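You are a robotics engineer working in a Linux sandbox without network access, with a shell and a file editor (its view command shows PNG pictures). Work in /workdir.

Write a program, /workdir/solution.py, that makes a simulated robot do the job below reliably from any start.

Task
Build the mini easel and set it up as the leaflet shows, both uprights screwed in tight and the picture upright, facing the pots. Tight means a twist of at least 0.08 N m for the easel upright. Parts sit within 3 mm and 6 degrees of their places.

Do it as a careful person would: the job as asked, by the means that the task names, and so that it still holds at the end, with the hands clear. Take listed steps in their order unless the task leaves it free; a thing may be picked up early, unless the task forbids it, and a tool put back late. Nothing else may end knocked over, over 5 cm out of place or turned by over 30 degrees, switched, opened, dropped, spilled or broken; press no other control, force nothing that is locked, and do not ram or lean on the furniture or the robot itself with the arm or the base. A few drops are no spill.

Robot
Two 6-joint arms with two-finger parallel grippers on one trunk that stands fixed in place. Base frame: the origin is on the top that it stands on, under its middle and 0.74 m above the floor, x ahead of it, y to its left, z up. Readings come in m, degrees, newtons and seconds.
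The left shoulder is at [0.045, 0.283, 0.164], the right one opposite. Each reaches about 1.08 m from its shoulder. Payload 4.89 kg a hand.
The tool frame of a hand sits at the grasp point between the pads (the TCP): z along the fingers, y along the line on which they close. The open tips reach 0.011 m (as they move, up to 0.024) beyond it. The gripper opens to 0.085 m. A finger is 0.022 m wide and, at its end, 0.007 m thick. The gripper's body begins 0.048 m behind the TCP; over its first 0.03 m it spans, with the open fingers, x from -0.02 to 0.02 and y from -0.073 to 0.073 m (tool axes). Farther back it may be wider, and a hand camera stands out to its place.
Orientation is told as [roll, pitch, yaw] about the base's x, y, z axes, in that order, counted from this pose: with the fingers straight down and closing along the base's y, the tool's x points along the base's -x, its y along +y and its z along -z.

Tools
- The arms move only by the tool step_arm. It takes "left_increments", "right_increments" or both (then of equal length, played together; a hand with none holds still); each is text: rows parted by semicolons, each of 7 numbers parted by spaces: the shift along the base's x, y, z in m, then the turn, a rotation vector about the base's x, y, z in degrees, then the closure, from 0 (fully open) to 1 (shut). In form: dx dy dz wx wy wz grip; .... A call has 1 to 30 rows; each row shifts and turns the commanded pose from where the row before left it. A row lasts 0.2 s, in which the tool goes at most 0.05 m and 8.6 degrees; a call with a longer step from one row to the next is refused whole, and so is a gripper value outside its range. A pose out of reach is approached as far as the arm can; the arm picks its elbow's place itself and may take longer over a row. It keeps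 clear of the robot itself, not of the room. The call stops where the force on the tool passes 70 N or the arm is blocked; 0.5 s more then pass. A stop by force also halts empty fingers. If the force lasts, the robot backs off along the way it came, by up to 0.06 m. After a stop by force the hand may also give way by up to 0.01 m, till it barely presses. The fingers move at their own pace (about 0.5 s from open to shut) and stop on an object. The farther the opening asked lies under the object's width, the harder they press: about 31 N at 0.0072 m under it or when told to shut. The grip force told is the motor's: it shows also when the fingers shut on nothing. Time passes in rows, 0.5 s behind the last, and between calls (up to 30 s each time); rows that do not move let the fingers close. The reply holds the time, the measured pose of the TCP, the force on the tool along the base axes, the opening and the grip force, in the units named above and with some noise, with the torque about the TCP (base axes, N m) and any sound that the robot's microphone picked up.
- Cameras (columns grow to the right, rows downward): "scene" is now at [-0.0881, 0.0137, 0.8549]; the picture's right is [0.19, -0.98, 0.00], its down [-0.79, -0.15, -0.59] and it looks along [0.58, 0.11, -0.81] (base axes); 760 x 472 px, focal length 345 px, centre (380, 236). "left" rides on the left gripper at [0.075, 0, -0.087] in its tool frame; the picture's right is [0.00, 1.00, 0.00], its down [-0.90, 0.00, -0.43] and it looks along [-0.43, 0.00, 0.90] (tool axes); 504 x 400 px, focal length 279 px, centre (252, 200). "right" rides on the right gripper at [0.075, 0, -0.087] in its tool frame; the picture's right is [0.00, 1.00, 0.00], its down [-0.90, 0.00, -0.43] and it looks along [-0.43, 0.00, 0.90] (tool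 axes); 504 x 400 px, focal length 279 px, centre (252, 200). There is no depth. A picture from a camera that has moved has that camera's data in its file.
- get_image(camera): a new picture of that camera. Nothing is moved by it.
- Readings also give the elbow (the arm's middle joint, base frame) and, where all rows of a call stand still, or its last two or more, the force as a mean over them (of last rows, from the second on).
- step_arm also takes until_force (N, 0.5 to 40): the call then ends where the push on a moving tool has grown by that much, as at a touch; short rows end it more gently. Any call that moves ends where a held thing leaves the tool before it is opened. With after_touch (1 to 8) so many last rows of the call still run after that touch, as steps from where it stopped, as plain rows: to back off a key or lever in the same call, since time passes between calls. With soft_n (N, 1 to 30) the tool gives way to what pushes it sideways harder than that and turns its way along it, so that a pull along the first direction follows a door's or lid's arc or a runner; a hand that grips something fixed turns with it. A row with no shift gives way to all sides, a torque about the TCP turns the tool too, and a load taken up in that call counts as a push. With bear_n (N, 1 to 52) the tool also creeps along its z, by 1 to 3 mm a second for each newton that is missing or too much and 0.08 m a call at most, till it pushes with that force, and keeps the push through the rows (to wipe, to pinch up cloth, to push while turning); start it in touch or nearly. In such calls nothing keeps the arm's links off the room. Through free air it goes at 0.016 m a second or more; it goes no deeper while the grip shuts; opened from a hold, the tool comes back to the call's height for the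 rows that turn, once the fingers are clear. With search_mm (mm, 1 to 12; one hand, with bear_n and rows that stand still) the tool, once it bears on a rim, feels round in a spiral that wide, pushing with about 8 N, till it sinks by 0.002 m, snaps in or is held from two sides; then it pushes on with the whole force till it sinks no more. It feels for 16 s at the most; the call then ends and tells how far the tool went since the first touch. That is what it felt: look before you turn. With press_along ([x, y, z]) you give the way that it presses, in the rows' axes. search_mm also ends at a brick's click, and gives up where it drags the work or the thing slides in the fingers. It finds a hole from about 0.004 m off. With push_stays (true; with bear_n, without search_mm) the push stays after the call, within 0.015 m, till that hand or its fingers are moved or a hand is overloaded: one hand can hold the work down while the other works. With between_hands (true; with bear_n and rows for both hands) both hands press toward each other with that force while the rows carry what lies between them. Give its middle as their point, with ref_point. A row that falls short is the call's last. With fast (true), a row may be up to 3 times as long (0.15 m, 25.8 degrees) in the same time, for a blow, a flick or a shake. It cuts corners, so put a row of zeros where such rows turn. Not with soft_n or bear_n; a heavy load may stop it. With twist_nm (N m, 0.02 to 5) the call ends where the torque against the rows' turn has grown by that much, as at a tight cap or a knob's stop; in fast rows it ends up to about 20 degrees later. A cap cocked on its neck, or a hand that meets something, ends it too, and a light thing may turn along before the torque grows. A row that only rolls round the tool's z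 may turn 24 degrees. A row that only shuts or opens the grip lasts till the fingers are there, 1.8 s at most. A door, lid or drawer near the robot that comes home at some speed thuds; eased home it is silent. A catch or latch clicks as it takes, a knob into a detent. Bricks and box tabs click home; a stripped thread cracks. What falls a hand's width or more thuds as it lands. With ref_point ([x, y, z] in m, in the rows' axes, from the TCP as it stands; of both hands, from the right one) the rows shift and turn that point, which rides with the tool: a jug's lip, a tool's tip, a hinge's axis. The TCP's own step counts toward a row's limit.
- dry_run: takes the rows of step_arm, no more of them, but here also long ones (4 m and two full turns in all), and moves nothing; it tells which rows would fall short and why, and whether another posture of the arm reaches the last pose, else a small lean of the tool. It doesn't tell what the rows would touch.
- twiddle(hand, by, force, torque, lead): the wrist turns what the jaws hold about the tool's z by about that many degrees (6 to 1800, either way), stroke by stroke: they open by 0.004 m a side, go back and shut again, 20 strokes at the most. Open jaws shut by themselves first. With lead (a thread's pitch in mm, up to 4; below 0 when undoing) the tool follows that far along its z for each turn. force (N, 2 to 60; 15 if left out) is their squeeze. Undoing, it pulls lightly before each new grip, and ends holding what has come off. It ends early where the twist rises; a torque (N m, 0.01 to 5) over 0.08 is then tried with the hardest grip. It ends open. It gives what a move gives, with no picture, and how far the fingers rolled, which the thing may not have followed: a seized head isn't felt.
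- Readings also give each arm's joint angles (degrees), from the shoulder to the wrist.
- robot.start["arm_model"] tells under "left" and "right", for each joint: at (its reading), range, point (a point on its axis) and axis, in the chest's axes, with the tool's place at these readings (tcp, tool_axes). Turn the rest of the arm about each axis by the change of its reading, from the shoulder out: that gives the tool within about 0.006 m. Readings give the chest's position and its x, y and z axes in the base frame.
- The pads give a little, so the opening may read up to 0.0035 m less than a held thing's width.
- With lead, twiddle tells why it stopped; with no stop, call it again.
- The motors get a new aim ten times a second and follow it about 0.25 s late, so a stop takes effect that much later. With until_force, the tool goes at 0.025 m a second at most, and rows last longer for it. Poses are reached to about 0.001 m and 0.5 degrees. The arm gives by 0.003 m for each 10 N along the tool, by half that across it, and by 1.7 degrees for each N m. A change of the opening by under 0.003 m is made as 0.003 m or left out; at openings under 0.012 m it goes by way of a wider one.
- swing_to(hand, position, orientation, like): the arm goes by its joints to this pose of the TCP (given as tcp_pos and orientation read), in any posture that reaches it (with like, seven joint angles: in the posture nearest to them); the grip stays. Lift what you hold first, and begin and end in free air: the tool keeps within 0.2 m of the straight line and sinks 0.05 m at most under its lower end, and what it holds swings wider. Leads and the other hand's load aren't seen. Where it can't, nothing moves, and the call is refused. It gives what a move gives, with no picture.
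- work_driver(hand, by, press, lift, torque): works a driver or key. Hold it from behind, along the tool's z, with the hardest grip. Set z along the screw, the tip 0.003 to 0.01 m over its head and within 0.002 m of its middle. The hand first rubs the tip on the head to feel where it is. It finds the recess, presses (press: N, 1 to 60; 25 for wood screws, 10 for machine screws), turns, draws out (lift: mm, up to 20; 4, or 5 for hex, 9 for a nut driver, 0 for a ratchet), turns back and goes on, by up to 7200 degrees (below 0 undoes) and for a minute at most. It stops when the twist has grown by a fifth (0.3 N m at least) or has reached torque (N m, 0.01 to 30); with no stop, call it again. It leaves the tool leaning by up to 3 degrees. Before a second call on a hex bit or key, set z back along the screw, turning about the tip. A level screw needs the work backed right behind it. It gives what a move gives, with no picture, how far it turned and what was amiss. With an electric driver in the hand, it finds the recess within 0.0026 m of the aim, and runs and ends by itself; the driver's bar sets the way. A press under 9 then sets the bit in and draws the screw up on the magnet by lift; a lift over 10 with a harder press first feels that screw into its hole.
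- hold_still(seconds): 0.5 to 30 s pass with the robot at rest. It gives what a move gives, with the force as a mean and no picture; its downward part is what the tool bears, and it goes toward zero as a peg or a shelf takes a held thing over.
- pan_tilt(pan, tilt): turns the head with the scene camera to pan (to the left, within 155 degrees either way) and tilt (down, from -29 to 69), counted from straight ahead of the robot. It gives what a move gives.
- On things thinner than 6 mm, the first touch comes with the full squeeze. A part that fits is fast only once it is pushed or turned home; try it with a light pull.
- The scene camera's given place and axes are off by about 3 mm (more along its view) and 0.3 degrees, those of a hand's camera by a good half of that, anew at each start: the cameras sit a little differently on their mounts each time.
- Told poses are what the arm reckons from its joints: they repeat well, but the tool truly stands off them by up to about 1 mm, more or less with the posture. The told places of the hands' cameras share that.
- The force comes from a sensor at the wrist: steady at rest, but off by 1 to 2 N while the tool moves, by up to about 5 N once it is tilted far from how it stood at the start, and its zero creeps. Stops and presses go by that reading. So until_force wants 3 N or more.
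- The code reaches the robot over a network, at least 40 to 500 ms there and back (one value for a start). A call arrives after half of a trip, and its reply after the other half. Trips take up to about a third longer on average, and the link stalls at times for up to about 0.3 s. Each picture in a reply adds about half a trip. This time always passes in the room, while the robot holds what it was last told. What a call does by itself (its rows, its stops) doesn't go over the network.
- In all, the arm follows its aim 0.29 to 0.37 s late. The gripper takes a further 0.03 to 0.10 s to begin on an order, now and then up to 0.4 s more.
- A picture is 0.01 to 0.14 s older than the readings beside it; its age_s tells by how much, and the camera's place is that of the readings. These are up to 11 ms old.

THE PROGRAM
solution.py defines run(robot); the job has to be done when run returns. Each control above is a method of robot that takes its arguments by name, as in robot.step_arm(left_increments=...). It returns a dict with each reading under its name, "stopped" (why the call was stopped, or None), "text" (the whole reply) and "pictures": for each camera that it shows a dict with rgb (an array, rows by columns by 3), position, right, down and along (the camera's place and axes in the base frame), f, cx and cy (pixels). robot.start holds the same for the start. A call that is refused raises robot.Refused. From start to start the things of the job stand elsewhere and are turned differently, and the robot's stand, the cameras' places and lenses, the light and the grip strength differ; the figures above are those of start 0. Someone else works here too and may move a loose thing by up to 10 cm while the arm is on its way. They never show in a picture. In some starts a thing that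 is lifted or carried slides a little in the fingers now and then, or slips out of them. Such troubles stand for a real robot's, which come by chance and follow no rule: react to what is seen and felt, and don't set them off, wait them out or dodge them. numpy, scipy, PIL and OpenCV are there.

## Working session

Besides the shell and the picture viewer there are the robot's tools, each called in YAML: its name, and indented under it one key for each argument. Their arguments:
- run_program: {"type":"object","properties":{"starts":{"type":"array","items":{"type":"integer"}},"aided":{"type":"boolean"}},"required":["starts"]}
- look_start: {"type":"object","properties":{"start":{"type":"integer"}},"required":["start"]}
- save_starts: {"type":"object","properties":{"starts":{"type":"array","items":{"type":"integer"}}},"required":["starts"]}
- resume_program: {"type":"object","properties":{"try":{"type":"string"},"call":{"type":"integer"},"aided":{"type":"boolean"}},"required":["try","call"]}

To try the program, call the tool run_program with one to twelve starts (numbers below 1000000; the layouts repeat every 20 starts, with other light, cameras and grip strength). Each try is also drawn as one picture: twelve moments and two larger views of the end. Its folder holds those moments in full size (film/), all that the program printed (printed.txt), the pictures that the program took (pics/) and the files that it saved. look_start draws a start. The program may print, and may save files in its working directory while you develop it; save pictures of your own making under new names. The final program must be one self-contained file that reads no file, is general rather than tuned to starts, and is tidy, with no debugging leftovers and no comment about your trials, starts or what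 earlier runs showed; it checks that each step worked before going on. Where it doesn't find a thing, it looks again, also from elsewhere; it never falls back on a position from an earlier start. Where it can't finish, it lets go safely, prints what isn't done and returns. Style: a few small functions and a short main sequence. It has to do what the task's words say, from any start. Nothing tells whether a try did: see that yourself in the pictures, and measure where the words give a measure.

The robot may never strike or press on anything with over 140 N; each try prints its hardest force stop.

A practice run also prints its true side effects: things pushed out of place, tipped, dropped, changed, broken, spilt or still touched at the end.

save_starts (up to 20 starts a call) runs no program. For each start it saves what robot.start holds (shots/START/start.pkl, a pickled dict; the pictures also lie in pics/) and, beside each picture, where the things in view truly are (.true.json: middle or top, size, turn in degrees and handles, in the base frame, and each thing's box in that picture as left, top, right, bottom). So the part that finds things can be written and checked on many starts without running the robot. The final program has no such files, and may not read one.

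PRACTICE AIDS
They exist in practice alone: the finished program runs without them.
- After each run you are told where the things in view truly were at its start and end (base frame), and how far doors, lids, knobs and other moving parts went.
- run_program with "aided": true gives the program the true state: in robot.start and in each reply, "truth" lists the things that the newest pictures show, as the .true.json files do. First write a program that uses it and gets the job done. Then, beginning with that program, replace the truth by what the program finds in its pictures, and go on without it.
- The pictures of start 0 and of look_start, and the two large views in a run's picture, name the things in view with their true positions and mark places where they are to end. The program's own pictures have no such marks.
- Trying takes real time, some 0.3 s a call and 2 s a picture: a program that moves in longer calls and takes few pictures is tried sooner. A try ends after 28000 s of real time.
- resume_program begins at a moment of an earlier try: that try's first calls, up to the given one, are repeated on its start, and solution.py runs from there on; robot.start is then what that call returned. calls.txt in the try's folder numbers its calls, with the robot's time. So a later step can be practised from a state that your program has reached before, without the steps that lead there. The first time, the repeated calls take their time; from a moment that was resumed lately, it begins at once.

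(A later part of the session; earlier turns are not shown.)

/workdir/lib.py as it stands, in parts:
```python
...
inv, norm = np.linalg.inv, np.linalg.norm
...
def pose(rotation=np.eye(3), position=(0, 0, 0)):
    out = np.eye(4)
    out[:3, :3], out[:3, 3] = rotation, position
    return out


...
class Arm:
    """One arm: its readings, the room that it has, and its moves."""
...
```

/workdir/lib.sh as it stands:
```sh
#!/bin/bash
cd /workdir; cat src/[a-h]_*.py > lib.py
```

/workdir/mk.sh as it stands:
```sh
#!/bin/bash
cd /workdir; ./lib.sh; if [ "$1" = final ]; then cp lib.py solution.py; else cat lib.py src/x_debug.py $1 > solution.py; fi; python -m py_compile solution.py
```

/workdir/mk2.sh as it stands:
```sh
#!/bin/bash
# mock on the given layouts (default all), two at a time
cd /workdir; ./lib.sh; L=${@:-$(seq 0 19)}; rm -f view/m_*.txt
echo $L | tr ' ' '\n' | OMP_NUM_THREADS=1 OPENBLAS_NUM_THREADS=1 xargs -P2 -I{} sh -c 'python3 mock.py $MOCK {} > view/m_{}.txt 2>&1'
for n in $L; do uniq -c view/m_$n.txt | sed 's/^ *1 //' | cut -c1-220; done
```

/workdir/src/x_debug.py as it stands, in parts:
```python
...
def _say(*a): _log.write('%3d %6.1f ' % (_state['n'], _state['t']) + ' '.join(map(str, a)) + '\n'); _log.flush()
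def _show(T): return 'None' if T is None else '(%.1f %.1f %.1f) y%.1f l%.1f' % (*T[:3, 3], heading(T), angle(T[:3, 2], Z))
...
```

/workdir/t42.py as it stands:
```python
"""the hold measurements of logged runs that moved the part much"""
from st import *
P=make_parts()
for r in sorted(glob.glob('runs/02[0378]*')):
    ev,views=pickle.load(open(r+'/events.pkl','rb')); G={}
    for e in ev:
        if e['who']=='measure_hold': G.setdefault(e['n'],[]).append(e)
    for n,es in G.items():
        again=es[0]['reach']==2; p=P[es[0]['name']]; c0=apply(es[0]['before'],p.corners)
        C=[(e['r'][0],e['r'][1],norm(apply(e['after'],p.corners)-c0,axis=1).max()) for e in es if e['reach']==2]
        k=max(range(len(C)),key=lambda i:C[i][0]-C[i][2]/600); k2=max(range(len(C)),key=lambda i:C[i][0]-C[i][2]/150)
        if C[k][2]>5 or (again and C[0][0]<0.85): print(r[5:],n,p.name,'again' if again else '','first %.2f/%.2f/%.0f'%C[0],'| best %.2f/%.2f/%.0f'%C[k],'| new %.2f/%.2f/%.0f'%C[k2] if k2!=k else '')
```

View /workdir/view/a.png

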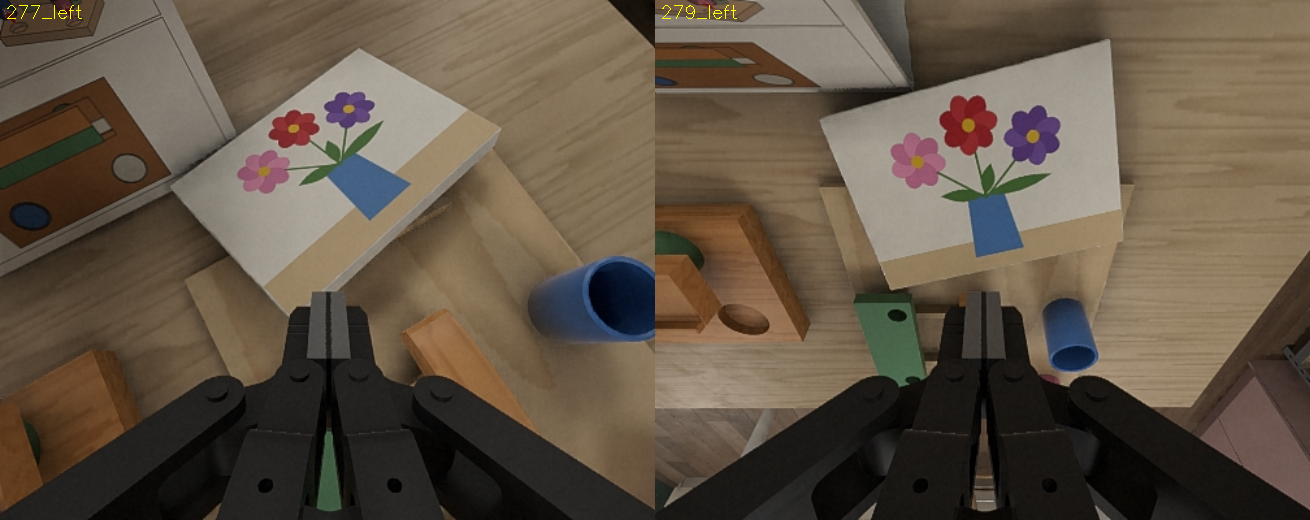

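```bash
cd /workdir; sed -i "s/runs\/02\[0378\]\*/runs\/02[89]*/" t42.py; python3 t42.py | cut -c1-120 | head -50; cat runs/02[89]*/printed.txt | grep slipped | sed 's/.*the \([a-z]*\).* slipped.*/\1/' | sort | uniq -c
```

```text
028_start200 332 tub  first 0.90/1.23/7 | best 0.90/1.23/7 
028_start200 334 tub again first 0.88/1.21/0 | best 0.91/1.25/5 
028_start201 183 collar 2 again first 0.45/0.66/0 | best 1.00/1.48/3 
028_start201 211 ledge again first 0.31/0.43/0 | best 1.00/1.48/15 
028_start202 200 ledge again first 0.81/1.18/0 | best 0.99/1.47/1 
028_start203 234 ledge again first 0.84/1.23/0 | best 0.98/1.46/1 
028_start204 209 canvas  first 1.00/1.33/7 | best 1.00/1.33/7 
028_start206 275 clamp  first 1.00/1.48/6 | best 1.00/1.48/6 
028_start206 441 tub again first 0.77/1.10/0 | best 0.95/1.28/2 
028_start207 46 upright 1 again first 0.72/0.87/0 | best 1.00/0.98/63 | new 0.76/0.90/1
028_start207 58 upright 1 again first 0.80/0.88/0 | best 0.83/0.90/1 
028_start208 102 upright 2 again first 0.72/0.92/0 | best 0.98/1.24/1 
028_start210 103 upright 2 again first 0.78/0.96/0 | best 1.00/1.21/1 
028_start210 165 collar 2  first 0.96/1.44/8 | best 0.96/1.44/8 
028_start210 193 ledge  first 0.60/0.94/12 | best 0.97/1.43/18 
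028_start210 221 canvas  first 0.98/1.32/8 | best 0.98/1.32/8 
028_start211 200 ledge  first 0.90/1.33/11 | best 0.92/1.35/11 
029_start212 313 beaker  first 0.52/0.70/3 | best 0.57/0.75/5 
029_start212 315 beaker again first 0.58/0.81/0 | best 0.63/0.88/4 
029_start213 154 collar 2 again first 0.44/0.64/0 | best 1.00/1.48/2 
029_start213 182 ledge again first 0.79/1.17/1 | best 0.98/1.42/1 
029_start213 235 clamp  first 0.99/1.48/6 | best 0.99/1.48/6 
029_start214 58 upright 1 again first 0.83/0.99/0 | best 1.00/1.12/1 
029_start214 320 beaker again first 0.79/1.12/0 | best 1.00/1.33/1 
029_start215 282 crest again first 0.68/1.02/0 | best 0.96/1.19/9 | new 0.94/1.28/3
029_start216 277 crest again first 0.70/1.03/0 | best 0.95/1.28/2 
029_start216 342 tub again first 0.67/1.01/0 | best 1.00/1.33/1 
029_start217 194 ledge again first 0.77/1.07/0 | best 0.86/1.24/1 
029_start217 222 canvas again first 0.42/0.75/0 | best 1.00/1.33/2 
029_start217 304 crest again first 0.85/1.18/0 | best 0.92/1.25/2 
029_start217 328 crest again first 0.83/1.15/0 | best 0.95/1.29/1 
029_start217 336 crest again first 0.21/0.51/0 | best 0.93/1.26/2 
029_start217 352 crest again first 0.82/1.05/0 | best 0.91/1.25/1 
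029_start217 460 beaker again first 0.75/1.08/0 | best 1.00/1.33/3 
029_start219 196 ledge again first 0.63/0.91/0 | best 0.98/1.45/4 
029_start220 227 canvas  first 1.00/1.33/6 | best 1.00/1.33/6 
029_start221 61 upright 1 again first 0.80/0.93/0 | best 0.88/0.99/9 
029_start221 76 upright 1 again first 0.72/0.87/0 | best 0.72/0.87/0 
029_start221 91 upright 1 again first 0.80/0.93/0 | best 0.80/0.93/0 
029_start221 106 upright 1 again first 0.60/0.78/0 | best 0.72/0.80/62 | new 0.60/0.78/0
029_start221 121 upright 1 again first 0.68/0.83/0 | best 0.80/0.92/8 | new 0.76/0.89/0
029_start221 136 upright 1 again first 0.68/0.83/0 | best 0.84/0.94/0 
029_start221 166 upright 1 again first 0.84/0.95/0 | best 0.88/0.97/0 
029_start221 218 upright 1 again first 0.84/0.94/0 | best 1.00/1.07/1 
029_start221 373 upright 1  first 1.00/1.33/6 | best 1.00/1.33/6 
029_start221 523 ledge again first 0.77/1.13/0 | best 0.95/1.43/1 
029_start221 597 clamp again first 0.25/0.38/0 | best 0.98/1.45/6 
029_start221 650 beaker again first 0.79/1.13/0 | best 1.00/1.33/3 
029_start223 166 collar 2 again first 0.85/1.25/0 | best 0.98/1.47/1 
029_start223 191 ledge  first 0.67/0.97/5 | best 0.70/1.01/6 
      1 beaker
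      2 clamp
      3 collar
      5 crest
      2 ledge
      3 tub
```

```bash
cd /workdir; cat > src/y_drop.py <<'E'

# ---- practice: forced drops near the base
DROP = {'collar': 0.25, 'ledge': 0.45, 'clamp': 0.6, 'crest': 0.6, 'beaker': 0.4, 'tub': 0.4, 'upright': 0.08, 'canvas': 0.0}
_rng = None; _plan = {}; _play = Arm.play
def _dropping(self, poses, **guards):
    global _rng
    if _rng is None: _rng = np.random.default_rng(int(1e4 * self.robot.start['right_tcp_pos'][2] + 1e4 * self.robot.start['left_tcp_pos'][0]) + SEED)
    names = []; f = sys._getframe(1)
    while f: names.append(f.f_code.co_name); f = f.f_back
    if self.held and 'travel' in names and 'aims' in names:
        name = self.held.name
        if name not in _plan: _plan[name] = (2 if _rng.random() < 0.6 else 1) if _rng.random() < DROP[name.split()[0]] else -1
        _plan[name] -= 1
        if _plan[name] == 0:
            near = np.flatnonzero(norm((poses @ self.hold)[:, :2, 3] - _state['bench'].base.pose[:2, 3], axis=1) < 150)
            k = _rng.choice(near) + 1 if len(near) else len(poses)
            _play(self, poses[:k]); _say('DROPPING', name, _show(self.held.pose))
            self.width = min(85, self.opening + 30); _play(self, [self.pose]); self.width = 0
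            return _play(self, [self.pose])
    return _play(self, poses, **guards)
Arm.play = _dropping
SEED = 1
E
./mk2.sh 2>&1 | tail -30; ./mk.sh src/y_drop.py
```

```text
== 5 t 919 pics 102 calls 232 cpu 20 leaf:l29 upri:r0 upri:l47 upri:r0 upri:l47 coll:r65 coll:r54 ledg:r61 canv:l0 clam:l0 cres:l20 beak:l14 tub:l29 leaf:l29
The easel is built.
== 6 t 911 pics 102 calls 232 cpu 27 leaf:l29 upri:r0 upri:l47 upri:r0 upri:l47 coll:r65 coll:r54 ledg:r62 canv:l0 clam:l0 cres:l0 beak:l30 tub:l44 leaf:l29
The easel is built.
== 7 t 911 pics 96 calls 227 cpu 23 upri:r0 upri:l47 upri:r0 upri:l47 coll:r54 coll:r0 coll:l58 ledg:r0 canv:l0 clam:l0 cres:l0 beak:l29 tub:l30
The easel is built.
== 8 t 912 pics 102 calls 233 cpu 24 leaf:l29 upri:r0 upri:l47 upri:r0 upri:l47 coll:r54 coll:r54 ledg:r62 canv:l0 clam:l0 cres:l19 beak:l15 tub:l30 leaf:l30
The easel is built.
== 9 t 871 pics 94 calls 217 cpu 26 upri:r0 upri:l47 upri:r0 upri:l47 coll:r55 coll:r54 ledg:r0 canv:l0 clam:l0 cres:l0 beak:l15 tub:l30
The easel is built.
== 10 t 918 pics 102 calls 234 cpu 27 leaf:l29 upri:r0 upri:l47 upri:r0 upri:l47 coll:r65 coll:r54 ledg:r62 canv:l0 clam:l9 cres:l0 beak:l14 tub:l15 leaf:l30
The easel is built.
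== 11 t 898 pics 94 calls 223 cpu 21 upri:r0 upri:l47 upri:r0 upri:l47 coll:r54 coll:r55 ledg:r61 canv:l0 clam:l9 cres:l0 beak:l14 tub:l29
The easel is built.
== 12 t 915 pics 102 calls 235 cpu 21 leaf:l29 upri:r0 upri:l47 upri:r0 upri:l47 coll:r65 coll:r54 ledg:r62 canv:l0 clam:l0 cres:l0 beak:l29 tub:l29 leaf:l29
The easel is built.
== 13 t 880 pics 94 calls 217 cpu 22 upri:r0 upri:l47 upri:r0 upri:l47 coll:r55 coll:l64 ledg:r0 canv:l0 clam:l9 cres:l0 beak:l29 tub:l30
The easel is built.
== 14 t 959 pics 104 calls 246 cpu 24 leaf:l29 upri:r0 upri:l47 upri:r0 upri:l47 coll:r0 coll:l62 coll:r55 ledg:r0 canv:l0 clam:l9 cres:l0 beak:l29 tub:l29 leaf:l29
The easel is built.
== 15 t 903 pics 102 calls 231 cpu 22 leaf:l29 upri:r0 upri:l47 upri:r0 upri:l47 coll:l55 coll:r55 ledg:r0 canv:l0 clam:l0 cres:l0 beak:l14 tub:l30 leaf:l29
The easel is built.
== 16 t 911 pics 102 calls 232 cpu 21 leaf:l29 upri:r0 upri:l47 upri:r0 upri:l47 coll:r54 coll:r55 ledg:r62 canv:l0 clam:l9 cres:l0 beak:l29 tub:l29 leaf:l29
The easel is built.
== 17 t 915 pics 102 calls 234 cpu 22 leaf:l29 upri:r0 upri:l47 upri:r0 upri:l47 coll:r55 coll:r54 ledg:r62 canv:l0 clam:l0 cres:l19 beak:l30 tub:l30 leaf:l29
install: the left arm has no free way
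The easel is built.
== 18 t 912 pics 105 calls 238 cpu 48 leaf:l29 upri:r0 upri:l47 upri:r0 upri:l47 coll:r54 coll:r54 ledg:l54 canv:l0 clam:l0 cres:l0 beak:r14 tub:l15 leaf:l29
The easel is built.
== 19 t 931 pics 102 calls 238 cpu 22 leaf:l29 upri:r0 upri:l47 upri:r0 upri:l47 coll:r54 coll:l54 ledg:r62 canv:l0 clam:l0 cres:l0 beak:l29 tub:l30 leaf:l29
```

```bash
cd /workdir; cat view/m_*.txt | grep -c "is built"
```

```text
20
```

run_program:
  starts: [300,301,302,303,304,305,306,307,308,309,312,313]
  aided: true

```text
start 300: the program ran to its end; ended at 1142 s after 379 calls; force stops 0; side effects: none; picture: runs/030_start300/film.png
truly, at the start (base frame, m): easel base middle [0.508, 0.068, 0.013], turned -1.0 degrees; spacer collar middle [0.568, -0.069, 0.018], turned 71.0 degrees; spacer collar middle [0.506, -0.41, 0.012], turned 162.0 degrees; canvas ledge middle [0.506, -0.183, 0.035], turned 177.0 degrees; posy study canvas middle [0.432, 0.369, 0.074], turned 96.0 degrees; canvas clamp middle [0.606, 0.249, 0.015], turned -1.0 degrees; arched crest rail middle [0.574, 0.381, 0.037], turned -174.0 degrees; rinsing beaker middle [0.51, 0.458, 0.037], turned 96.0 degrees; paint tub middle [0.319, 0.494, 0.023], turned -36.0 degrees; easel upright middle [0.5, -0.297, 0.025], turned 87.0 degrees; easel upright middle [0.503, -0.249, 0.025], turned 87.0 degrees; mini easel leaflet middle [0.202, 0.144, 0.133], turned 96.0 degrees; canvas rest board middle [0.539, 0.381, 0.013], turned 96.0 degrees; upright rest board middle [0.505, -0.196, 0.013], turned 87.0 degrees
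truly, at the end (base frame, m): easel base middle [0.509, 0.073, 0.013], turned 1.0 degrees; spacer collar middle [0.564, 0.118, 0.038], turned -154.0 degrees; spacer collar middle [0.453, 0.118, 0.038], turned 10.0 degrees; canvas ledge middle [0.508, 0.11, 0.066], turned 1.0 degrees; posy study canvas middle [0.508, 0.099, 0.137], turned 1.0 degrees; canvas clamp middle [0.509, 0.106, 0.204], turned 1.0 degrees; arched crest rail middle [0.509, 0.118, 0.252], turned -179.0 degrees; rinsing beaker middle [0.434, 0.031, 0.044], turned 114.0 degrees; paint tub middle [0.585, 0.034, 0.039], turned 166.0 degrees; easel upright middle [0.453, 0.117, 0.134], turned 139.0 degrees; easel upright middle [0.563, 0.119, 0.134], turned 141.0 degrees; upright rest board middle [0.505, -0.196, 0.013], turned 87.0 degrees; canvas rest board middle [0.539, 0.381, 0.013], turned 97.0 degrees; mini easel leaflet middle [0.202, 0.145, 0.133], turned 95.0 degrees
install: the tub slipped out of the fingers
The easel is built.
calls 379 time 1142.2 cpu 178

start 301: the program ran to its end; ended at 1679 s after 526 calls; force stops 0; side effects: none; picture: runs/030_start301/film.png
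truly, at the start (base frame, m): easel base middle [0.507, -0.022, 0.013], turned 88.0 degrees; spacer collar middle [0.58, -0.237, 0.021], turned 103.0 degrees; spacer collar middle [0.494, -0.23, 0.021], turned -144.0 degrees; canvas ledge middle [0.484, -0.332, 0.035], turned -177.0 degrees; posy study canvas middle [0.407, 0.24, 0.074], turned 90.0 degrees; canvas clamp middle [0.389, 0.055, 0.009], turned -90.0 degrees; arched crest rail middle [0.55, 0.237, 0.037], turned 180.0 degrees; rinsing beaker middle [0.495, 0.32, 0.037], turned 90.0 degrees; paint tub middle [0.483, 0.405, 0.023], turned -168.0 degrees; easel upright middle [0.491, -0.446, 0.025], turned 93.0 degrees; easel upright middle [0.488, -0.398, 0.025], turned 93.0 degrees; upright rest board middle [0.485, -0.345, 0.013], turned 93.0 degrees; canvas rest board middle [0.515, 0.24, 0.013], turned 90.0 degrees; mini easel leaflet middle [0.201, -0.096, 0.133], turned 97.0 degrees
truly, at the end (base frame, m): easel base middle [0.503, -0.02, 0.013], turned 86.0 degrees; spacer collar middle [0.455, -0.072, 0.038], turned 47.0 degrees; spacer collar middle [0.462, 0.038, 0.038], turned 122.0 degrees; canvas ledge middle [0.467, -0.018, 0.066], turned 86.0 degrees; posy study canvas middle [0.478, -0.019, 0.137], turned 86.0 degrees; canvas clamp middle [0.469, -0.019, 0.204], turned 86.0 degrees; arched crest rail middle [0.458, -0.017, 0.252], turned 86.0 degrees; rinsing beaker middle [0.537, -0.099, 0.044], turned -24.0 degrees; paint tub middle [0.548, 0.052, 0.039], turned 133.0 degrees; easel upright middle [0.454, -0.072, 0.134], turned 122.0 degrees; easel upright middle [0.462, 0.038, 0.134], turned 120.0 degrees; upright rest board middle [0.485, -0.345, 0.013], turned 93.0 degrees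; canvas rest board middle [0.515, 0.24, 0.013], turned 90.0 degrees
install: the collar 2 has moved in the fingers
install: the ledge slipped out of the fingers
install: the clamp slipped out of the fingers
install: the beaker slipped out of the fingers
install: the beaker cannot be built in as it is held
install: the tub slipped out of the fingers
install: the tub cannot be built in as it is held
The easel is built.
calls 526 time 1678.4 cpu 287

start 302: the program ran to its end; ended at 1511 s after 521 calls; force stops 0; side effects: te crest was dropped, not set down; te tub was dropped, not set down; te clamp was dropped, not set down; picture: runs/030_start302/film.png
truly, at the start (base frame, m): easel base middle [0.512, -0.012, 0.013], turned 100.0 degrees; spacer collar middle [0.444, -0.495, 0.012], turned 30.0 degrees; spacer collar middle [0.374, -0.109, 0.012], turned 96.0 degrees; canvas ledge middle [0.511, -0.277, 0.035], turned -179.0 degrees; posy study canvas middle [0.403, 0.279, 0.074], turned 96.0 degrees; canvas clamp middle [0.554, 0.207, 0.023], turned 6.0 degrees; arched crest rail middle [0.546, 0.29, 0.037], turned -174.0 degrees; rinsing beaker middle [0.483, 0.367, 0.037], turned 96.0 degrees; paint tub middle [0.659, 0.366, 0.029], turned -132.0 degrees; easel upright middle [0.513, -0.391, 0.025], turned 91.0 degrees; easel upright middle [0.512, -0.343, 0.025], turned 91.0 degrees; upright rest board middle [0.511, -0.29, 0.013], turned 91.0 degrees; canvas rest board middle [0.511, 0.289, 0.013], turned 96.0 degrees; mini easel leaflet middle [0.191, -0.06, 0.133], turned 98.0 degrees
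truly, at the end (base frame, m): easel base middle [0.508, -0.011, 0.013], turned 98.0 degrees; spacer collar middle [0.472, -0.072, 0.038], turned 17.0 degrees; spacer collar middle [0.455, 0.037, 0.038], turned -149.0 degrees; canvas ledge middle [0.472, -0.017, 0.066], turned 98.0 degrees; posy study canvas middle [0.483, -0.015, 0.137], turned 98.0 degrees; canvas clamp middle [0.474, -0.016, 0.204], turned 98.0 degrees; arched crest rail middle [0.463, -0.017, 0.252], turned 99.0 degrees; rinsing beaker middle [0.559, -0.079, 0.044], turned -87.0 degrees; paint tub middle [0.536, 0.068, 0.039], turned 170.0 degrees; easel upright middle [0.471, -0.072, 0.134], turned 114.0 degrees; easel upright middle [0.455, 0.037, 0.134], turned 107.0 degrees; upright rest board middle [0.511, -0.29, 0.013], turned 91.0 degrees; canvas rest board middle [0.51, 0.291, 0.013], turned 95.0 degrees
install: the collar 1 slipped out of the fingers
install: the clamp slipped out of the fingers
install: the crest slipped out of the fingers
install: the beaker slipped out of the fingers
install: the tub slipped out of the fingers
install: no grasp of the tub has room
install: the tub cannot be built in as it is held
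The easel is built.
calls 521 time 1511.4 cpu 281

start 303: the program ran to its end; ended at 1307 s after 304 calls; force stops 0; side effects: none; picture: runs/030_start303/film.png
truly, at the start (base frame, m): easel base middle [0.449, -0.059, 0.013], turned 99.0 degrees; spacer collar middle [0.599, -0.145, 0.012], turned -151.0 degrees; spacer collar middle [0.417, -0.23, 0.021], turned 166.0 degrees; canvas ledge middle [0.515, -0.327, 0.035], turned 180.0 degrees; posy study canvas middle [0.407, 0.24, 0.074], turned 90.0 degrees; canvas clamp middle [0.657, 0.048, 0.009], turned 81.0 degrees; arched crest rail middle [0.55, 0.237, 0.037], turned 180.0 degrees; rinsing beaker middle [0.466, 0.304, 0.037], turned 63.0 degrees; paint tub middle [0.569, 0.329, 0.032], turned 96.0 degrees; easel upright middle [0.515, -0.442, 0.025], turned 90.0 degrees; easel upright middle [0.515, -0.394, 0.025], turned 90.0 degrees; upright rest board middle [0.515, -0.34, 0.013], turned 90.0 degrees; canvas rest board middle [0.515, 0.24, 0.013], turned 90.0 degrees; mini easel leaflet middle [0.215, -0.05, 0.133], turned 90.0 degrees
truly, at the end (base frame, m): easel base middle [0.44, -0.058, 0.013], turned 97.0 degrees; spacer collar middle [0.403, -0.118, 0.038], turned -90.0 degrees; spacer collar middle [0.335, 0.149, 0.012], turned -97.0 degrees; canvas ledge middle [0.515, -0.327, 0.035], turned 180.0 degrees; posy study canvas middle [0.407, 0.24, 0.074], turned 90.0 degrees; canvas clamp middle [0.657, 0.048, 0.009], turned 81.0 degrees; arched crest rail middle [0.55, 0.237, 0.037], turned 180.0 degrees; rinsing beaker middle [0.466, 0.304, 0.037], turned 63.0 degrees; paint tub middle [0.569, 0.329, 0.032], turned 96.0 degrees; easel upright middle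 [0.389, -0.009, 0.134], turned 109.0 degrees; easel upright middle [0.403, -0.118, 0.134], turned 80.0 degrees; upright rest board middle [0.515, -0.34, 0.013], turned 90.0 degrees; canvas rest board middle [0.515, 0.24, 0.013], turned 90.0 degrees
install: the collar 2 slipped out of the fingers
install: no grasp of the collar 2 has room
install: no grasp of the collar 2 has room
install: no grasp of the collar 2 has room
install: no grasp of the collar 2 has room
install: no grasp of the collar 2 has room
install: no grasp of the collar 2 has room
install: no grasp of the collar 2 has room
install: no grasp of the collar 2 has room
install: no grasp of the collar 2 has room
Gave up, because no grasp of the collar 2 has room. Not in place: collar 2, ledge, canvas, clamp, crest, beaker, tub.
calls 304 time 1305.9 cpu 689

start 304: the program ran to its end; ended at 1301 s after 423 calls; force stops 0; side effects: none; picture: runs/030_start304/film.png
truly, at the start (base frame, m): easel base middle [0.444, 0.006, 0.013], turned 90.0 degrees; spacer collar middle [0.652, -0.009, 0.012], turned -45.0 degrees; spacer collar middle [0.621, -0.108, 0.012], turned 179.0 degrees; canvas ledge middle [0.515, -0.277, 0.035], turned 180.0 degrees; posy study canvas middle [0.444, 0.294, 0.074], turned 92.0 degrees; canvas clamp middle [0.695, 0.41, 0.011], turned 105.0 degrees; arched crest rail middle [0.587, 0.296, 0.037], turned -178.0 degrees; rinsing beaker middle [0.515, 0.368, 0.037], turned -118.0 degrees; paint tub middle [0.635, 0.128, 0.023], turned 67.0 degrees; easel upright middle [0.515, -0.392, 0.025], turned 90.0 degrees; easel upright middle [0.515, -0.344, 0.025], turned 90.0 degrees; canvas rest board middle [0.552, 0.298, 0.013], turned 92.0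 degrees; upright rest board middle [0.515, -0.29, 0.013], turned 90.0 degrees; mini easel leaflet middle [0.213, -0.017, 0.133], turned 96.0 degrees
truly, at the end (base frame, m): easel base middle [0.441, 0.008, 0.013], turned 89.0 degrees; spacer collar middle [0.396, -0.047, 0.038], turned -71.0 degrees; spacer collar middle [0.398, 0.063, 0.038], turned 99.0 degrees; canvas ledge middle [0.406, 0.009, 0.066], turned 90.0 degrees; posy study canvas middle [0.413, 0.008, 0.137], turned 89.0 degrees; canvas clamp middle [0.407, 0.008, 0.204], turned 89.0 degrees; arched crest rail middle [0.396, 0.008, 0.252], turned 90.0 degrees; rinsing beaker middle [0.48, -0.069, 0.044], turned 81.0 degrees; paint tub middle [0.483, 0.082, 0.039], turned 78.0 degrees; easel upright middle [0.396, -0.047, 0.134], turned 98.0 degrees; easel upright middle [0.397, 0.063, 0.134], turned 130.0 degrees; canvas rest board middle [0.552, 0.298, 0.013], turned 92.0 degrees; upright rest board middle [0.515, -0.288, 0.013], turned 90.0 degrees
install: the easel is not where it was
install: the easel is not where it was
install: the easel is not where it was
install: the easel is not where it was
install: the clamp slipped out of the fingers
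install: the tub slipped out of the fingers
The easel is built.
calls 423 time 1300.7 cpu 227

start 305: the program ran to its end; ended at 1292 s after 406 calls; force stops 0; side effects: none; picture: runs/030_start305/film.png
truly, at the start (base frame, m): easel base middle [0.498, -0.08, 0.013], turned 91.0 degrees; spacer collar middle [0.626, -0.073, 0.012], turned -154.0 degrees; spacer collar middle [0.591, -0.269, 0.021], turned -72.0 degrees; canvas ledge middle [0.525, -0.384, 0.035], turned -171.0 degrees; posy study canvas middle [0.376, 0.209, 0.074], turned 82.0 degrees; canvas clamp middle [0.506, 0.104, 0.023], turned -8.0 degrees; arched crest rail middle [0.517, 0.187, 0.037], turned 172.0 degrees; rinsing beaker middle [0.518, 0.277, 0.037], turned 172.0 degrees; paint tub middle [0.648, 0.394, 0.023], turned -11.0 degrees; easel upright middle [0.543, -0.497, 0.025], turned 99.0 degrees; easel upright middle [0.535, -0.449, 0.025], turned 99.0 degrees; canvas rest board middle [0.483, 0.195, 0.013], turned 82.0 degrees; upright rest board middle [0.527, -0.397, 0.013], turned 99.0 degrees
truly, at the end (base frame, m): easel base middle [0.495, -0.081, 0.013], turned 90.0 degrees; spacer collar middle [0.449, -0.027, 0.038], turned -35.0 degrees; spacer collar middle [0.45, -0.137, 0.038], turned -127.0 degrees; canvas ledge middle [0.458, -0.081, 0.066], turned 90.0 degrees; posy study canvas middle [0.469, -0.081, 0.137], turned 90.0 degrees; canvas clamp middle [0.461, -0.082, 0.204], turned 90.0 degrees; arched crest rail middle [0.449, -0.081, 0.252], turned 90.0 degrees; rinsing beaker middle [0.535, -0.157, 0.044], turned -6.0 degrees; paint tub middle [0.536, -0.006, 0.039], turned -164.0 degrees; easel upright middle [0.45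, -0.137, 0.134], turned 100.0 degrees; easel upright middle [0.449, -0.027, 0.134], turned 122.0 degrees; upright rest board middle [0.527, -0.396, 0.013], turned 99.0 degrees; canvas rest board middle [0.483, 0.195, 0.013], turned 82.0 degrees
install: the ledge slipped out of the fingers
install: the crest slipped out of the fingers
The easel is built.
calls 406 time 1291.1 cpu 245

start 306: the program ran to its end; ended at 1796 s after 626 calls; force stops 0; side effects: none; picture: runs/030_start306/film.png
truly, at the start (base frame, m): easel base middle [0.444, -0.048, 0.013], turned 92.0 degrees; spacer collar middle [0.409, -0.498, 0.012], turned -92.0 degrees; spacer collar middle [0.579, -0.011, 0.012], turned 6.0 degrees; canvas ledge middle [0.465, -0.327, 0.035], turned 180.0 degrees; posy study canvas middle [0.379, 0.256, 0.074], turned 88.0 degrees; canvas clamp middle [0.525, 0.131, 0.02], turned -176.0 degrees; arched crest rail middle [0.521, 0.248, 0.037], turned 178.0 degrees; rinsing beaker middle [0.435, 0.328, 0.037], turned -1.0 degrees; paint tub middle [0.235, 0.318, 0.023], turned -4.0 degrees; easel upright middle [0.465, -0.442, 0.025], turned 90.0 degrees; easel upright middle [0.465, -0.394, 0.025], turned 90.0 degrees; canvas rest board middle [0.487, 0.252, 0.013], turned 88.0 degrees; upright rest board middle [0.465, -0.34, 0.013], turned 90.0 degrees; mini easel leaflet middle [0.175, -0.075, 0.133], turned 93.0 degrees
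truly, at the end (base frame, m): easel base middle [0.44, -0.047, 0.013], turned 90.0 degrees; spacer collar middle [0.395, -0.101, 0.038], turned -126.0 degrees; spacer collar middle [0.394, 0.009, 0.038], turned 112.0 degrees; canvas ledge middle [0.403, -0.046, 0.066], turned 90.0 degrees; posy study canvas middle [0.414, -0.046, 0.137], turned 90.0 degrees; canvas clamp middle [0.406, -0.047, 0.204], turned 90.0 degrees; arched crest rail middle [0.395, -0.047, 0.252], turned 90.0 degrees; rinsing beaker middle [0.479, -0.121, 0.044], turned 177.0 degrees; paint tub middle [0.48, 0.028, 0.039], turned -115.0 degrees; easel upright middle [0.395, -0.102, 0.134], turned 113.0 degrees; easel upright middle [0.394, 0.008, 0.134], turned 126.0 degrees; canvas rest board middle [0.487, 0.252, 0.013], turned 88.0 degrees; upright rest board middle [0.465, -0.339, 0.013], turned 90.0 degrees
install: the ledge slipped out of the fingers
install: the clamp slipped out of the fingers
install: the crest slipped out of the fingers
install: the fingers missed the crest
install: no grasp of the crest has room
install: no grasp of the crest has room
install: the crest is not where it was
install: the crest is not where it was
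install: the crest is not where it was
install: the crest is not where it was
install: the tub slipped out of the fingers
install: the tub slipped out of the fingers
The easel is built.
calls 626 time 1796.0 cpu 513

start 307: the program ran to its end; ended at 1188 s after 406 calls; force stops 0; side effects: none; picture: runs/030_start307/film.png
truly, at the start (base frame, m): easel base middle [0.512, -0.018, 0.013], turned 95.0 degrees; spacer collar middle [0.371, -0.095, 0.012], turned 155.0 degrees; spacer collar middle [0.653, 0.009, 0.012], turned 105.0 degrees; canvas ledge middle [0.519, -0.283, 0.035], turned -174.0 degrees; posy study canvas middle [0.429, 0.301, 0.074], turned 88.0 degrees; canvas clamp middle [0.655, 0.442, 0.012], turned 31.0 degrees; arched crest rail middle [0.572, 0.293, 0.037], turned 178.0 degrees; rinsing beaker middle [0.519, 0.378, 0.037], turned 88.0 degrees; paint tub middle [0.671, 0.123, 0.023], turned -1.0 degrees; easel upright middle [0.53, -0.397, 0.025], turned 96.0 degrees; easel upright middle [0.526, -0.349, 0.025], turned 96.0 degrees; upright rest board middle [0.52, -0.296, 0.013], turned 96.0 degrees; canvas rest board middle [0.537, 0.297, 0.013], turned 88.0 degrees; mini easel leaflet middle [0.208, -0.032, 0.133], turned 93.0 degrees
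truly, at the end (base frame, m): easel base middle [0.508, -0.016, 0.013], turned 94.0 degrees; spacer collar middle [0.466, -0.073, 0.038], turned -170.0 degrees; spacer collar middle [0.459, 0.037, 0.038], turned 87.0 degrees; canvas ledge middle [0.471, -0.017, 0.066], turned 94.0 degrees; posy study canvas middle [0.48, -0.016, 0.137], turned 93.0 degrees; canvas clamp middle [0.474, -0.018, 0.204], turned 94.0 degrees; arched crest rail middle [0.519, -0.026, 0.042], turned 91.0 degrees; rinsing beaker middle [0.519, 0.378, 0.037], turned 88.0 degrees; paint tub middle [0.671, 0.123, 0.023], turned -1.0 degrees; easel upright middle [0.466, -0.073, 0.134], turned 89.0 degrees; easel upright middle [0.46, 0.036, 0.134], turned 124.0 degrees; canvas rest board middle [0.537, 0.297, 0.013], turned 88.0 degrees; upright rest board middle [0.52, -0.296, 0.013], turned 96.0 degrees
install: the collar 1 slipped out of the fingers
install: the clamp slipped out of the fingers
install: the crest slipped out of the fingers
install: no grasp of the crest has room
install: no grasp of the crest has room
install: no grasp of the crest has room
install: no grasp of the crest has room
install: no grasp of the crest has room
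install: no grasp of the crest has room
install: no grasp of the crest has room
install: no grasp of the crest has room
install: no grasp of the crest has room
Gave up, because no grasp of the crest has room. Not in place: crest, beaker, tub.
calls 406 time 1188.4 cpu 240

start 308: the program ran to its end; ended at 1303 s after 399 calls; force stops 0; side effects: none; picture: runs/030_start308/film.png
truly, at the start (base frame, m): easel base middle [0.495, -0.1, 0.013], turned 90.0 degrees; spacer collar middle [0.464, -0.284, 0.021], turned 2.0 degrees; spacer collar middle [0.636, -0.087, 0.012], turned -36.0 degrees; canvas ledge middle [0.511, -0.383, 0.035], turned 173.0 degrees; posy study canvas middle [0.407, 0.19, 0.074], turned 90.0 degrees; canvas clamp middle [0.596, 0.093, 0.023], turned 21.0 degrees; arched crest rail middle [0.55, 0.187, 0.037], turned 180.0 degrees; rinsing beaker middle [0.525, 0.276, 0.037], turned -95.0 degrees; paint tub middle [0.49, 0.361, 0.023], turned 27.0 degrees; easel upright middle [0.499, -0.496, 0.025], turned 83.0 degrees; easel upright middle [0.504, -0.448, 0.025], turned 83.0 degrees; canvas rest board middle [0.515, 0.19, 0.013], turned 90.0 degrees; upright rest board middle [0.51, -0.395, 0.013], turned 83.0 degrees; mini easel leaflet middle [0.215, -0.106, 0.133], turned 93.0 degrees
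truly, at the end (base frame, m): easel base middle [0.493, -0.099, 0.013], turned 89.0 degrees; spacer collar middle [0.448, -0.043, 0.038], turned 47.0 degrees; spacer collar middle [0.448, -0.154, 0.038], turned 24.0 degrees; canvas ledge middle [0.457, -0.099, 0.066], turned 89.0 degrees; posy study canvas middle [0.467, -0.098, 0.137], turned 90.0 degrees; canvas clamp middle [0.46, -0.098, 0.204], turned 89.0 degrees; arched crest rail middle [0.447, -0.098, 0.252], turned 89.0 degrees; rinsing beaker middle [0.533, -0.175, 0.044], turned 115.0 degrees; paint tub middle [0.535, -0.024, 0.039], turned -125.0 degrees; easel upright middle [0.447, -0.153, 0.134], turned 108.0 degrees; easel upright middle [0.448, -0.043, 0.134], turned 118.0 degrees; upright rest board middle [0.51, -0.395, 0.013], turned 83.0 degrees; canvas rest board middle [0.515, 0.19, 0.013], turned 90.0 degrees
install: the ledge slipped out of the fingers
install: the beaker slipped out of the fingers
The easel is built.
calls 399 time 1302.4 cpu 230

start 309: the program ran to its end; ended at 1939 s after 534 calls; force stops 0; side effects: none; picture: runs/030_start309/film.png
truly, at the start (base frame, m): easel base middle [0.475, -0.022, 0.013], turned -88.0 degrees; spacer collar middle [0.589, -0.497, 0.012], turned 136.0 degrees; spacer collar middle [0.634, -0.101, 0.012], turned -50.0 degrees; canvas ledge middle [0.516, -0.282, 0.035], turned 177.0 degrees; posy study canvas middle [0.407, 0.29, 0.074], turned 90.0 degrees; canvas clamp middle [0.642, 0.208, 0.018], turned -1.0 degrees; arched crest rail middle [0.55, 0.287, 0.037], turned 180.0 degrees; rinsing beaker middle [0.462, 0.386, 0.037], turned -175.0 degrees; paint tub middle [0.602, 0.091, 0.023], turned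 149.0 degrees; easel upright middle [0.51, -0.396, 0.025], turned 87.0 degrees; easel upright middle [0.513, -0.349, 0.025], turned 87.0 degrees; upright rest board middle [0.515, -0.295, 0.013], turned 87.0 degrees; canvas rest board middle [0.515, 0.29, 0.013], turned 90.0 degrees; mini easel leaflet middle [0.236, 0.003, 0.133], turned 85.0 degrees
truly, at the end (base frame, m): easel base middle [0.481, -0.02, 0.013], turned -87.0 degrees; spacer collar middle [0.522, 0.037, 0.038], turned 103.0 degrees; canvas ledge middle [0.517, -0.019, 0.066], turned -87.0 degrees; posy study canvas middle [0.509, -0.018, 0.137], turned -87.0 degrees; canvas clamp middle [0.374, -0.058, 0.01], turned -88.0 degrees; arched crest rail middle [0.55, 0.287, 0.037], turned 180.0 degrees; rinsing beaker middle [0.462, 0.386, 0.037], turned -175.0 degrees; paint tub middle [0.607, 0.107, 0.023], turned 146.0 degrees; easel upright middle [0.523, 0.037, 0.134], turned 172.0 degrees; easel upright middle [0.529, -0.073, 0.134], turned 104.0 degrees; upright rest board middle [0.515, -0.295, 0.013], turned 87.0 degrees; canvas rest board middle [0.515, 0.29, 0.013], turned 90.0 degrees
install: the upright 1 slipped out of the fingers
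install: the collar 1 slipped out of the fingers
install: the collar 1 has moved in the fingers
install: the collar 2 cannot be built in as it is held
install: the ledge slipped out of the fingers
install: the clamp slipped out of the fingers
install: no grasp of the clamp has room
install: no grasp of the clamp has room
install: no grasp of the clamp has room
install: no grasp of the clamp has room
install: no grasp of the clamp has room
install: no grasp of the clamp has room
install: no grasp of the clamp has room
install: no grasp of the clamp has room
install: no grasp of the clamp has room
Gave up, because no grasp of the clamp has room. Not in place: clamp, crest, beaker, tub.
calls 534 time 1939.2 cpu 741

start 312: the program ran to its end; ended at 1300 s after 444 calls; force stops 0; side effects: none; picture: runs/030_start312/film.png
truly, at the start (base frame, m): easel base middle [0.454, -0.053, 0.013], turned 91.0 degrees; spacer collar middle [0.636, -0.237, 0.021], turned -92.0 degrees; spacer collar middle [0.485, -0.504, 0.012], turned 156.0 degrees; canvas ledge middle [0.515, -0.327, 0.035], turned 180.0 degrees; posy study canvas middle [0.388, 0.248, 0.074], turned 90.0 degrees; canvas clamp middle [0.532, 0.163, 0.023], turned 0.0 degrees; arched crest rail middle [0.531, 0.247, 0.037], turned -180.0 degrees; rinsing beaker middle [0.5, 0.334, 0.037], turned -75.0 degrees; paint tub middle [0.634, 0.328, 0.032], turned 42.0 degrees; easel upright middle [0.515, -0.442, 0.025], turned 90.0 degrees; easel upright middle [0.515, -0.394, 0.025], turned 90.0 degrees; canvas rest board middle [0.496, 0.249, 0.013], turned 90.0 degrees; upright rest board middle [0.515, -0.34, 0.013], turned 90.0 degrees; mini easel leaflet middle [0.191,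 -0.064, 0.133], turned 84.0 degrees
truly, at the end (base frame, m): easel base middle [0.448, -0.049, 0.013], turned 90.0 degrees; spacer collar middle [0.403, -0.104, 0.038], turned -149.0 degrees; spacer collar middle [0.402, 0.006, 0.038], turned -89.0 degrees; canvas ledge middle [0.412, -0.048, 0.066], turned 89.0 degrees; posy study canvas middle [0.421, -0.048, 0.137], turned 90.0 degrees; canvas clamp middle [0.414, -0.049, 0.204], turned 90.0 degrees; arched crest rail middle [0.468, -0.065, 0.042], turned 93.0 degrees; rinsing beaker middle [0.5, 0.334, 0.037], turned -75.0 degrees; paint tub middle [0.634, 0.328, 0.032], turned 42.0 degrees; easel upright middle [0.402, -0.104, 0.134], turned 111.0 degrees; easel upright middle [0.403, 0.006, 0.134], turned 119.0 degrees; canvas rest board middle [0.496, 0.249, 0.013], turned 90.0 degrees; upright rest board middle [0.515, -0.34, 0.013], turned 90.0 degrees; mini easel leaflet middle [0.189, -0.064, 0.133], turned 85.0 degrees
install: the collar 1 slipped out of the fingers
install: the clamp slipped out of the fingers
install: the crest slipped out of the fingers
install: no grasp of the crest has room
install: no grasp of the crest has room
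install: no grasp of the crest has room
install: no grasp of the crest has room
install: no grasp of the crest has room
install: no grasp of the crest has room
install: no grasp of the crest has room
install: no grasp of the crest has room
install: no grasp of the crest has room
Gave up, because no grasp of the crest has room. Not in place: crest, beaker, tub.
calls 444 time 1300.2 cpu 255

start 313: the program ran to its end; ended at 1791 s after 561 calls; force stops 0; side effects: none; picture: runs/030_start313/film.png
truly, at the start (base frame, m): easel base middle [0.452, 0.034, 0.013], turned -99.0 degrees; spacer collar middle [0.621, 0.019, 0.012], turned 158.0 degrees; spacer collar middle [0.386, -0.208, 0.021], turned 76.0 degrees; canvas ledge middle [0.523, -0.283, 0.035], turned -169.0 degrees; posy study canvas middle [0.383, 0.313, 0.074], turned 94.0 degrees; canvas clamp middle [0.516, 0.505, 0.009], turned -77.0 degrees; arched crest rail middle [0.526, 0.32, 0.037], turned -176.0 degrees; rinsing beaker middle [0.447, 0.385, 0.037], turned -89.0 degrees; paint tub middle [0.592, 0.096, 0.023], turned -120.0 degrees; easel upright middle [0.546, -0.395, 0.025], turned 101.0 degrees; easel upright middle [0.537, -0.348, 0.025], turned 101.0 degrees; upright rest board middle [0.526, -0.296, 0.013], turned 101.0 degrees; canvas rest board middle [0.491, 0.321, 0.013], turned 94.0 degrees; mini easel leaflet middle [0.209, -0.061, 0.133], turned 98.0 degrees
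truly, at the end (base frame, m): easel base middle [0.454, 0.033, 0.013], turned -100.0 degrees; spacer collar middle [0.489, -0.029, 0.038], turned 12.0 degrees; canvas ledge middle [0.489, 0.027, 0.066], turned -99.0 degrees; posy study canvas middle [0.481, 0.027, 0.137], turned -99.0 degrees; canvas clamp middle [0.487, 0.027, 0.204], turned -100.0 degrees; arched crest rail middle [0.498, 0.025, 0.252], turned 81.0 degrees; rinsing beaker middle [0.428, 0.114, 0.044], turned -145.0 degrees; paint tub middle [0.401, -0.034, 0.039], turned -46.0 degrees; easel upright middle [0.489, -0.029, 0.134], turned 1.0 degrees; upright rest board middle [0.526, -0.296, 0.013], turned 101.0 degrees; canvas rest board middle [0.491, 0.321, 0.013], turned 94.0 degrees
install: the upright 2 slipped out of the fingers
install: the collar 1 slipped out of the fingers
install: the collar 1 slipped out of the fingers
install: no grasp of the collar 1 has room
install: the easel is not where it was
install: the easel is not where it was
install: the easel is not where it was
install: the collar 2 has moved in the fingers
install: the canvas slipped out of the fingers
install: the clamp slipped out of the fingers
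install: no grasp of the clamp has room
install: the tub slipped out of the fingers
install: the tub slipped out of the fingers
The easel is built.
calls 561 time 1790.7 cpu 400
```

```bash
cd /workdir; for s in 303 307 309 312; do echo == $s; grep "TROUBLE\|DROPPING\|dislodge" runs/030_start$s/log.txt | tail -14 | cut -c1-140 | awk '/no grasp/{printf "[%s] ",$1; next}{print}'; echo; done
```

```text
== 303
185  750.4 step l _dropping<<genexpr><dislodge 30  [439.7  40.5 137.3] [ -45.9  -19.1 -126.9] F [-2.  -1.8  0. ] op 0.0 
186  752.7 step l _dropping<<genexpr><dislodge 7  [414.3 104.6 107.8] [ -33.5   10.5 -119.7] F [-1.  -1.6  0.5] op 0.0 
187  757.0 step l _dropping<line<dislodge<fetch 16 {'until_force': 7} [413.9 104.9  38.1] [ -33.8   10.9 -119.3] F [-1.6 -1.6  1.1] op 0.0 
188  760.5 step l _dropping<line<dislodge<fetch 13 {'until_force': 10} [365.8 125.8  37.5] [ -33.5   10.5 -119.3] F [-1.1 -1.7  0.3] op 0.0 
189  763.0 step l _dropping<line<dislodge<fetch 7  [371.3 123.5 107.6] [ -33.4   10.5 -119.2] F [-1.1 -1.5  0. ] op 0.0 
[189] [199] [212] [222] [232] [245] [255] [273] [283] 
== 307
142  499.7 TROUBLE the collar 1 slipped out of the fingers
262  836.8 DROPPING clamp (598.1 -17.6 300.5) y93.3 l0.3
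264  839.2 TROUBLE the clamp slipped out of the fingers
309  979.6 DROPPING crest (634.2 -18.2 296.9) y93.2 l0.1
311  982.0 TROUBLE the crest slipped out of the fingers
[322] [333] [344] [355] [365] [375] [385] [395] [405] 
== 309
486 1698.8 step r _dropping<line<dislodge<fetch 17 {'until_force': 7} [391.8 -13.4  38.1] [  -0.1   -0.1 -112.5] F [ 0.9 -0.1  1.4] op 0.0 
487 1702.0 step r _dropping<line<dislodge<fetch 13 {'until_force': 10} [370.6 -62.8  39.2] [   0.4    0.1 -112.5] F [ 0.8 -0.8  1.2] op 0.0 
488 1704.0 step r _dropping<line<dislodge<fetch 7  [373.4 -57.6 109.6] [   0.4    0.1 -112.5] F [ 1.3 -0.9  0.9] op 0.0 
[488] 504 1784.6 step r _dropping<<genexpr><dislodge 10  [391.9 -15.3 110.4] [  -0.1    0.  -112.7] F [ 0.9 -0.8  1.2] op 0.0 
505 1788.6 step r _dropping<line<dislodge<fetch 17 {'until_force': 7} [391.6 -14.9  39.3] [  -0.1    0.  -112.6] F [ 0.9 -0.6  1.6] op 0.0 
506 1791.8 step r _dropping<line<dislodge<fetch 13 {'until_force': 10} [372.  -64.6  39.3] [   0.4    0.3 -112.6] F [ 1.1 -0.3  1. ] op 0.0 
507 1793.8 step r _dropping<line<dislodge<fetch 7  [374.3 -59.3 109.1] [   0.4    0.3 -112.6] F [ 0.7 -0.7  0.3] op 0.0 
[507] 530 1925.9 step r _dropping<<genexpr><dislodge 6  [391.9 -16.9 108.8] [  -0.4    0.3 -112.6] F [ 0.8 -1.   1.1] op 0.0 
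531 1929.7 step r _dropping<line<dislodge<fetch 16 {'until_force': 7} [391.7 -15.6  38.6] [   0.3   -0.1 -112.5] F [ 0.6 -1.   1.6] op 0.0 
532 1932.9 step r _dropping<line<dislodge<fetch 13 {'until_force': 10} [371.9 -64.2  39.7] [  -0.2   -0.1 -112.5] F [ 0.6 -0.3  1.3] op 0.0 
533 1934.9 step r _dropping<line<dislodge<fetch 7  [374.2 -59.1 109.5] [  -0.2   -0.2 -112.5] F [ 0.8 -0.8  0.8] op 0.0 
[533] 
== 312
141  506.2 TROUBLE the collar 1 slipped out of the fingers
283  926.3 DROPPING clamp (505.0 -49.6 296.2) y89.6 l0.6
285  929.0 TROUBLE the clamp slipped out of the fingers
332 1072.1 DROPPING crest (436.6 -50.3 280.3) y-90.3 l0.2
334 1074.8 TROUBLE the crest slipped out of the fingers
[349] [360] [370] [380] [390] [400] [410] [420] [430] 
```

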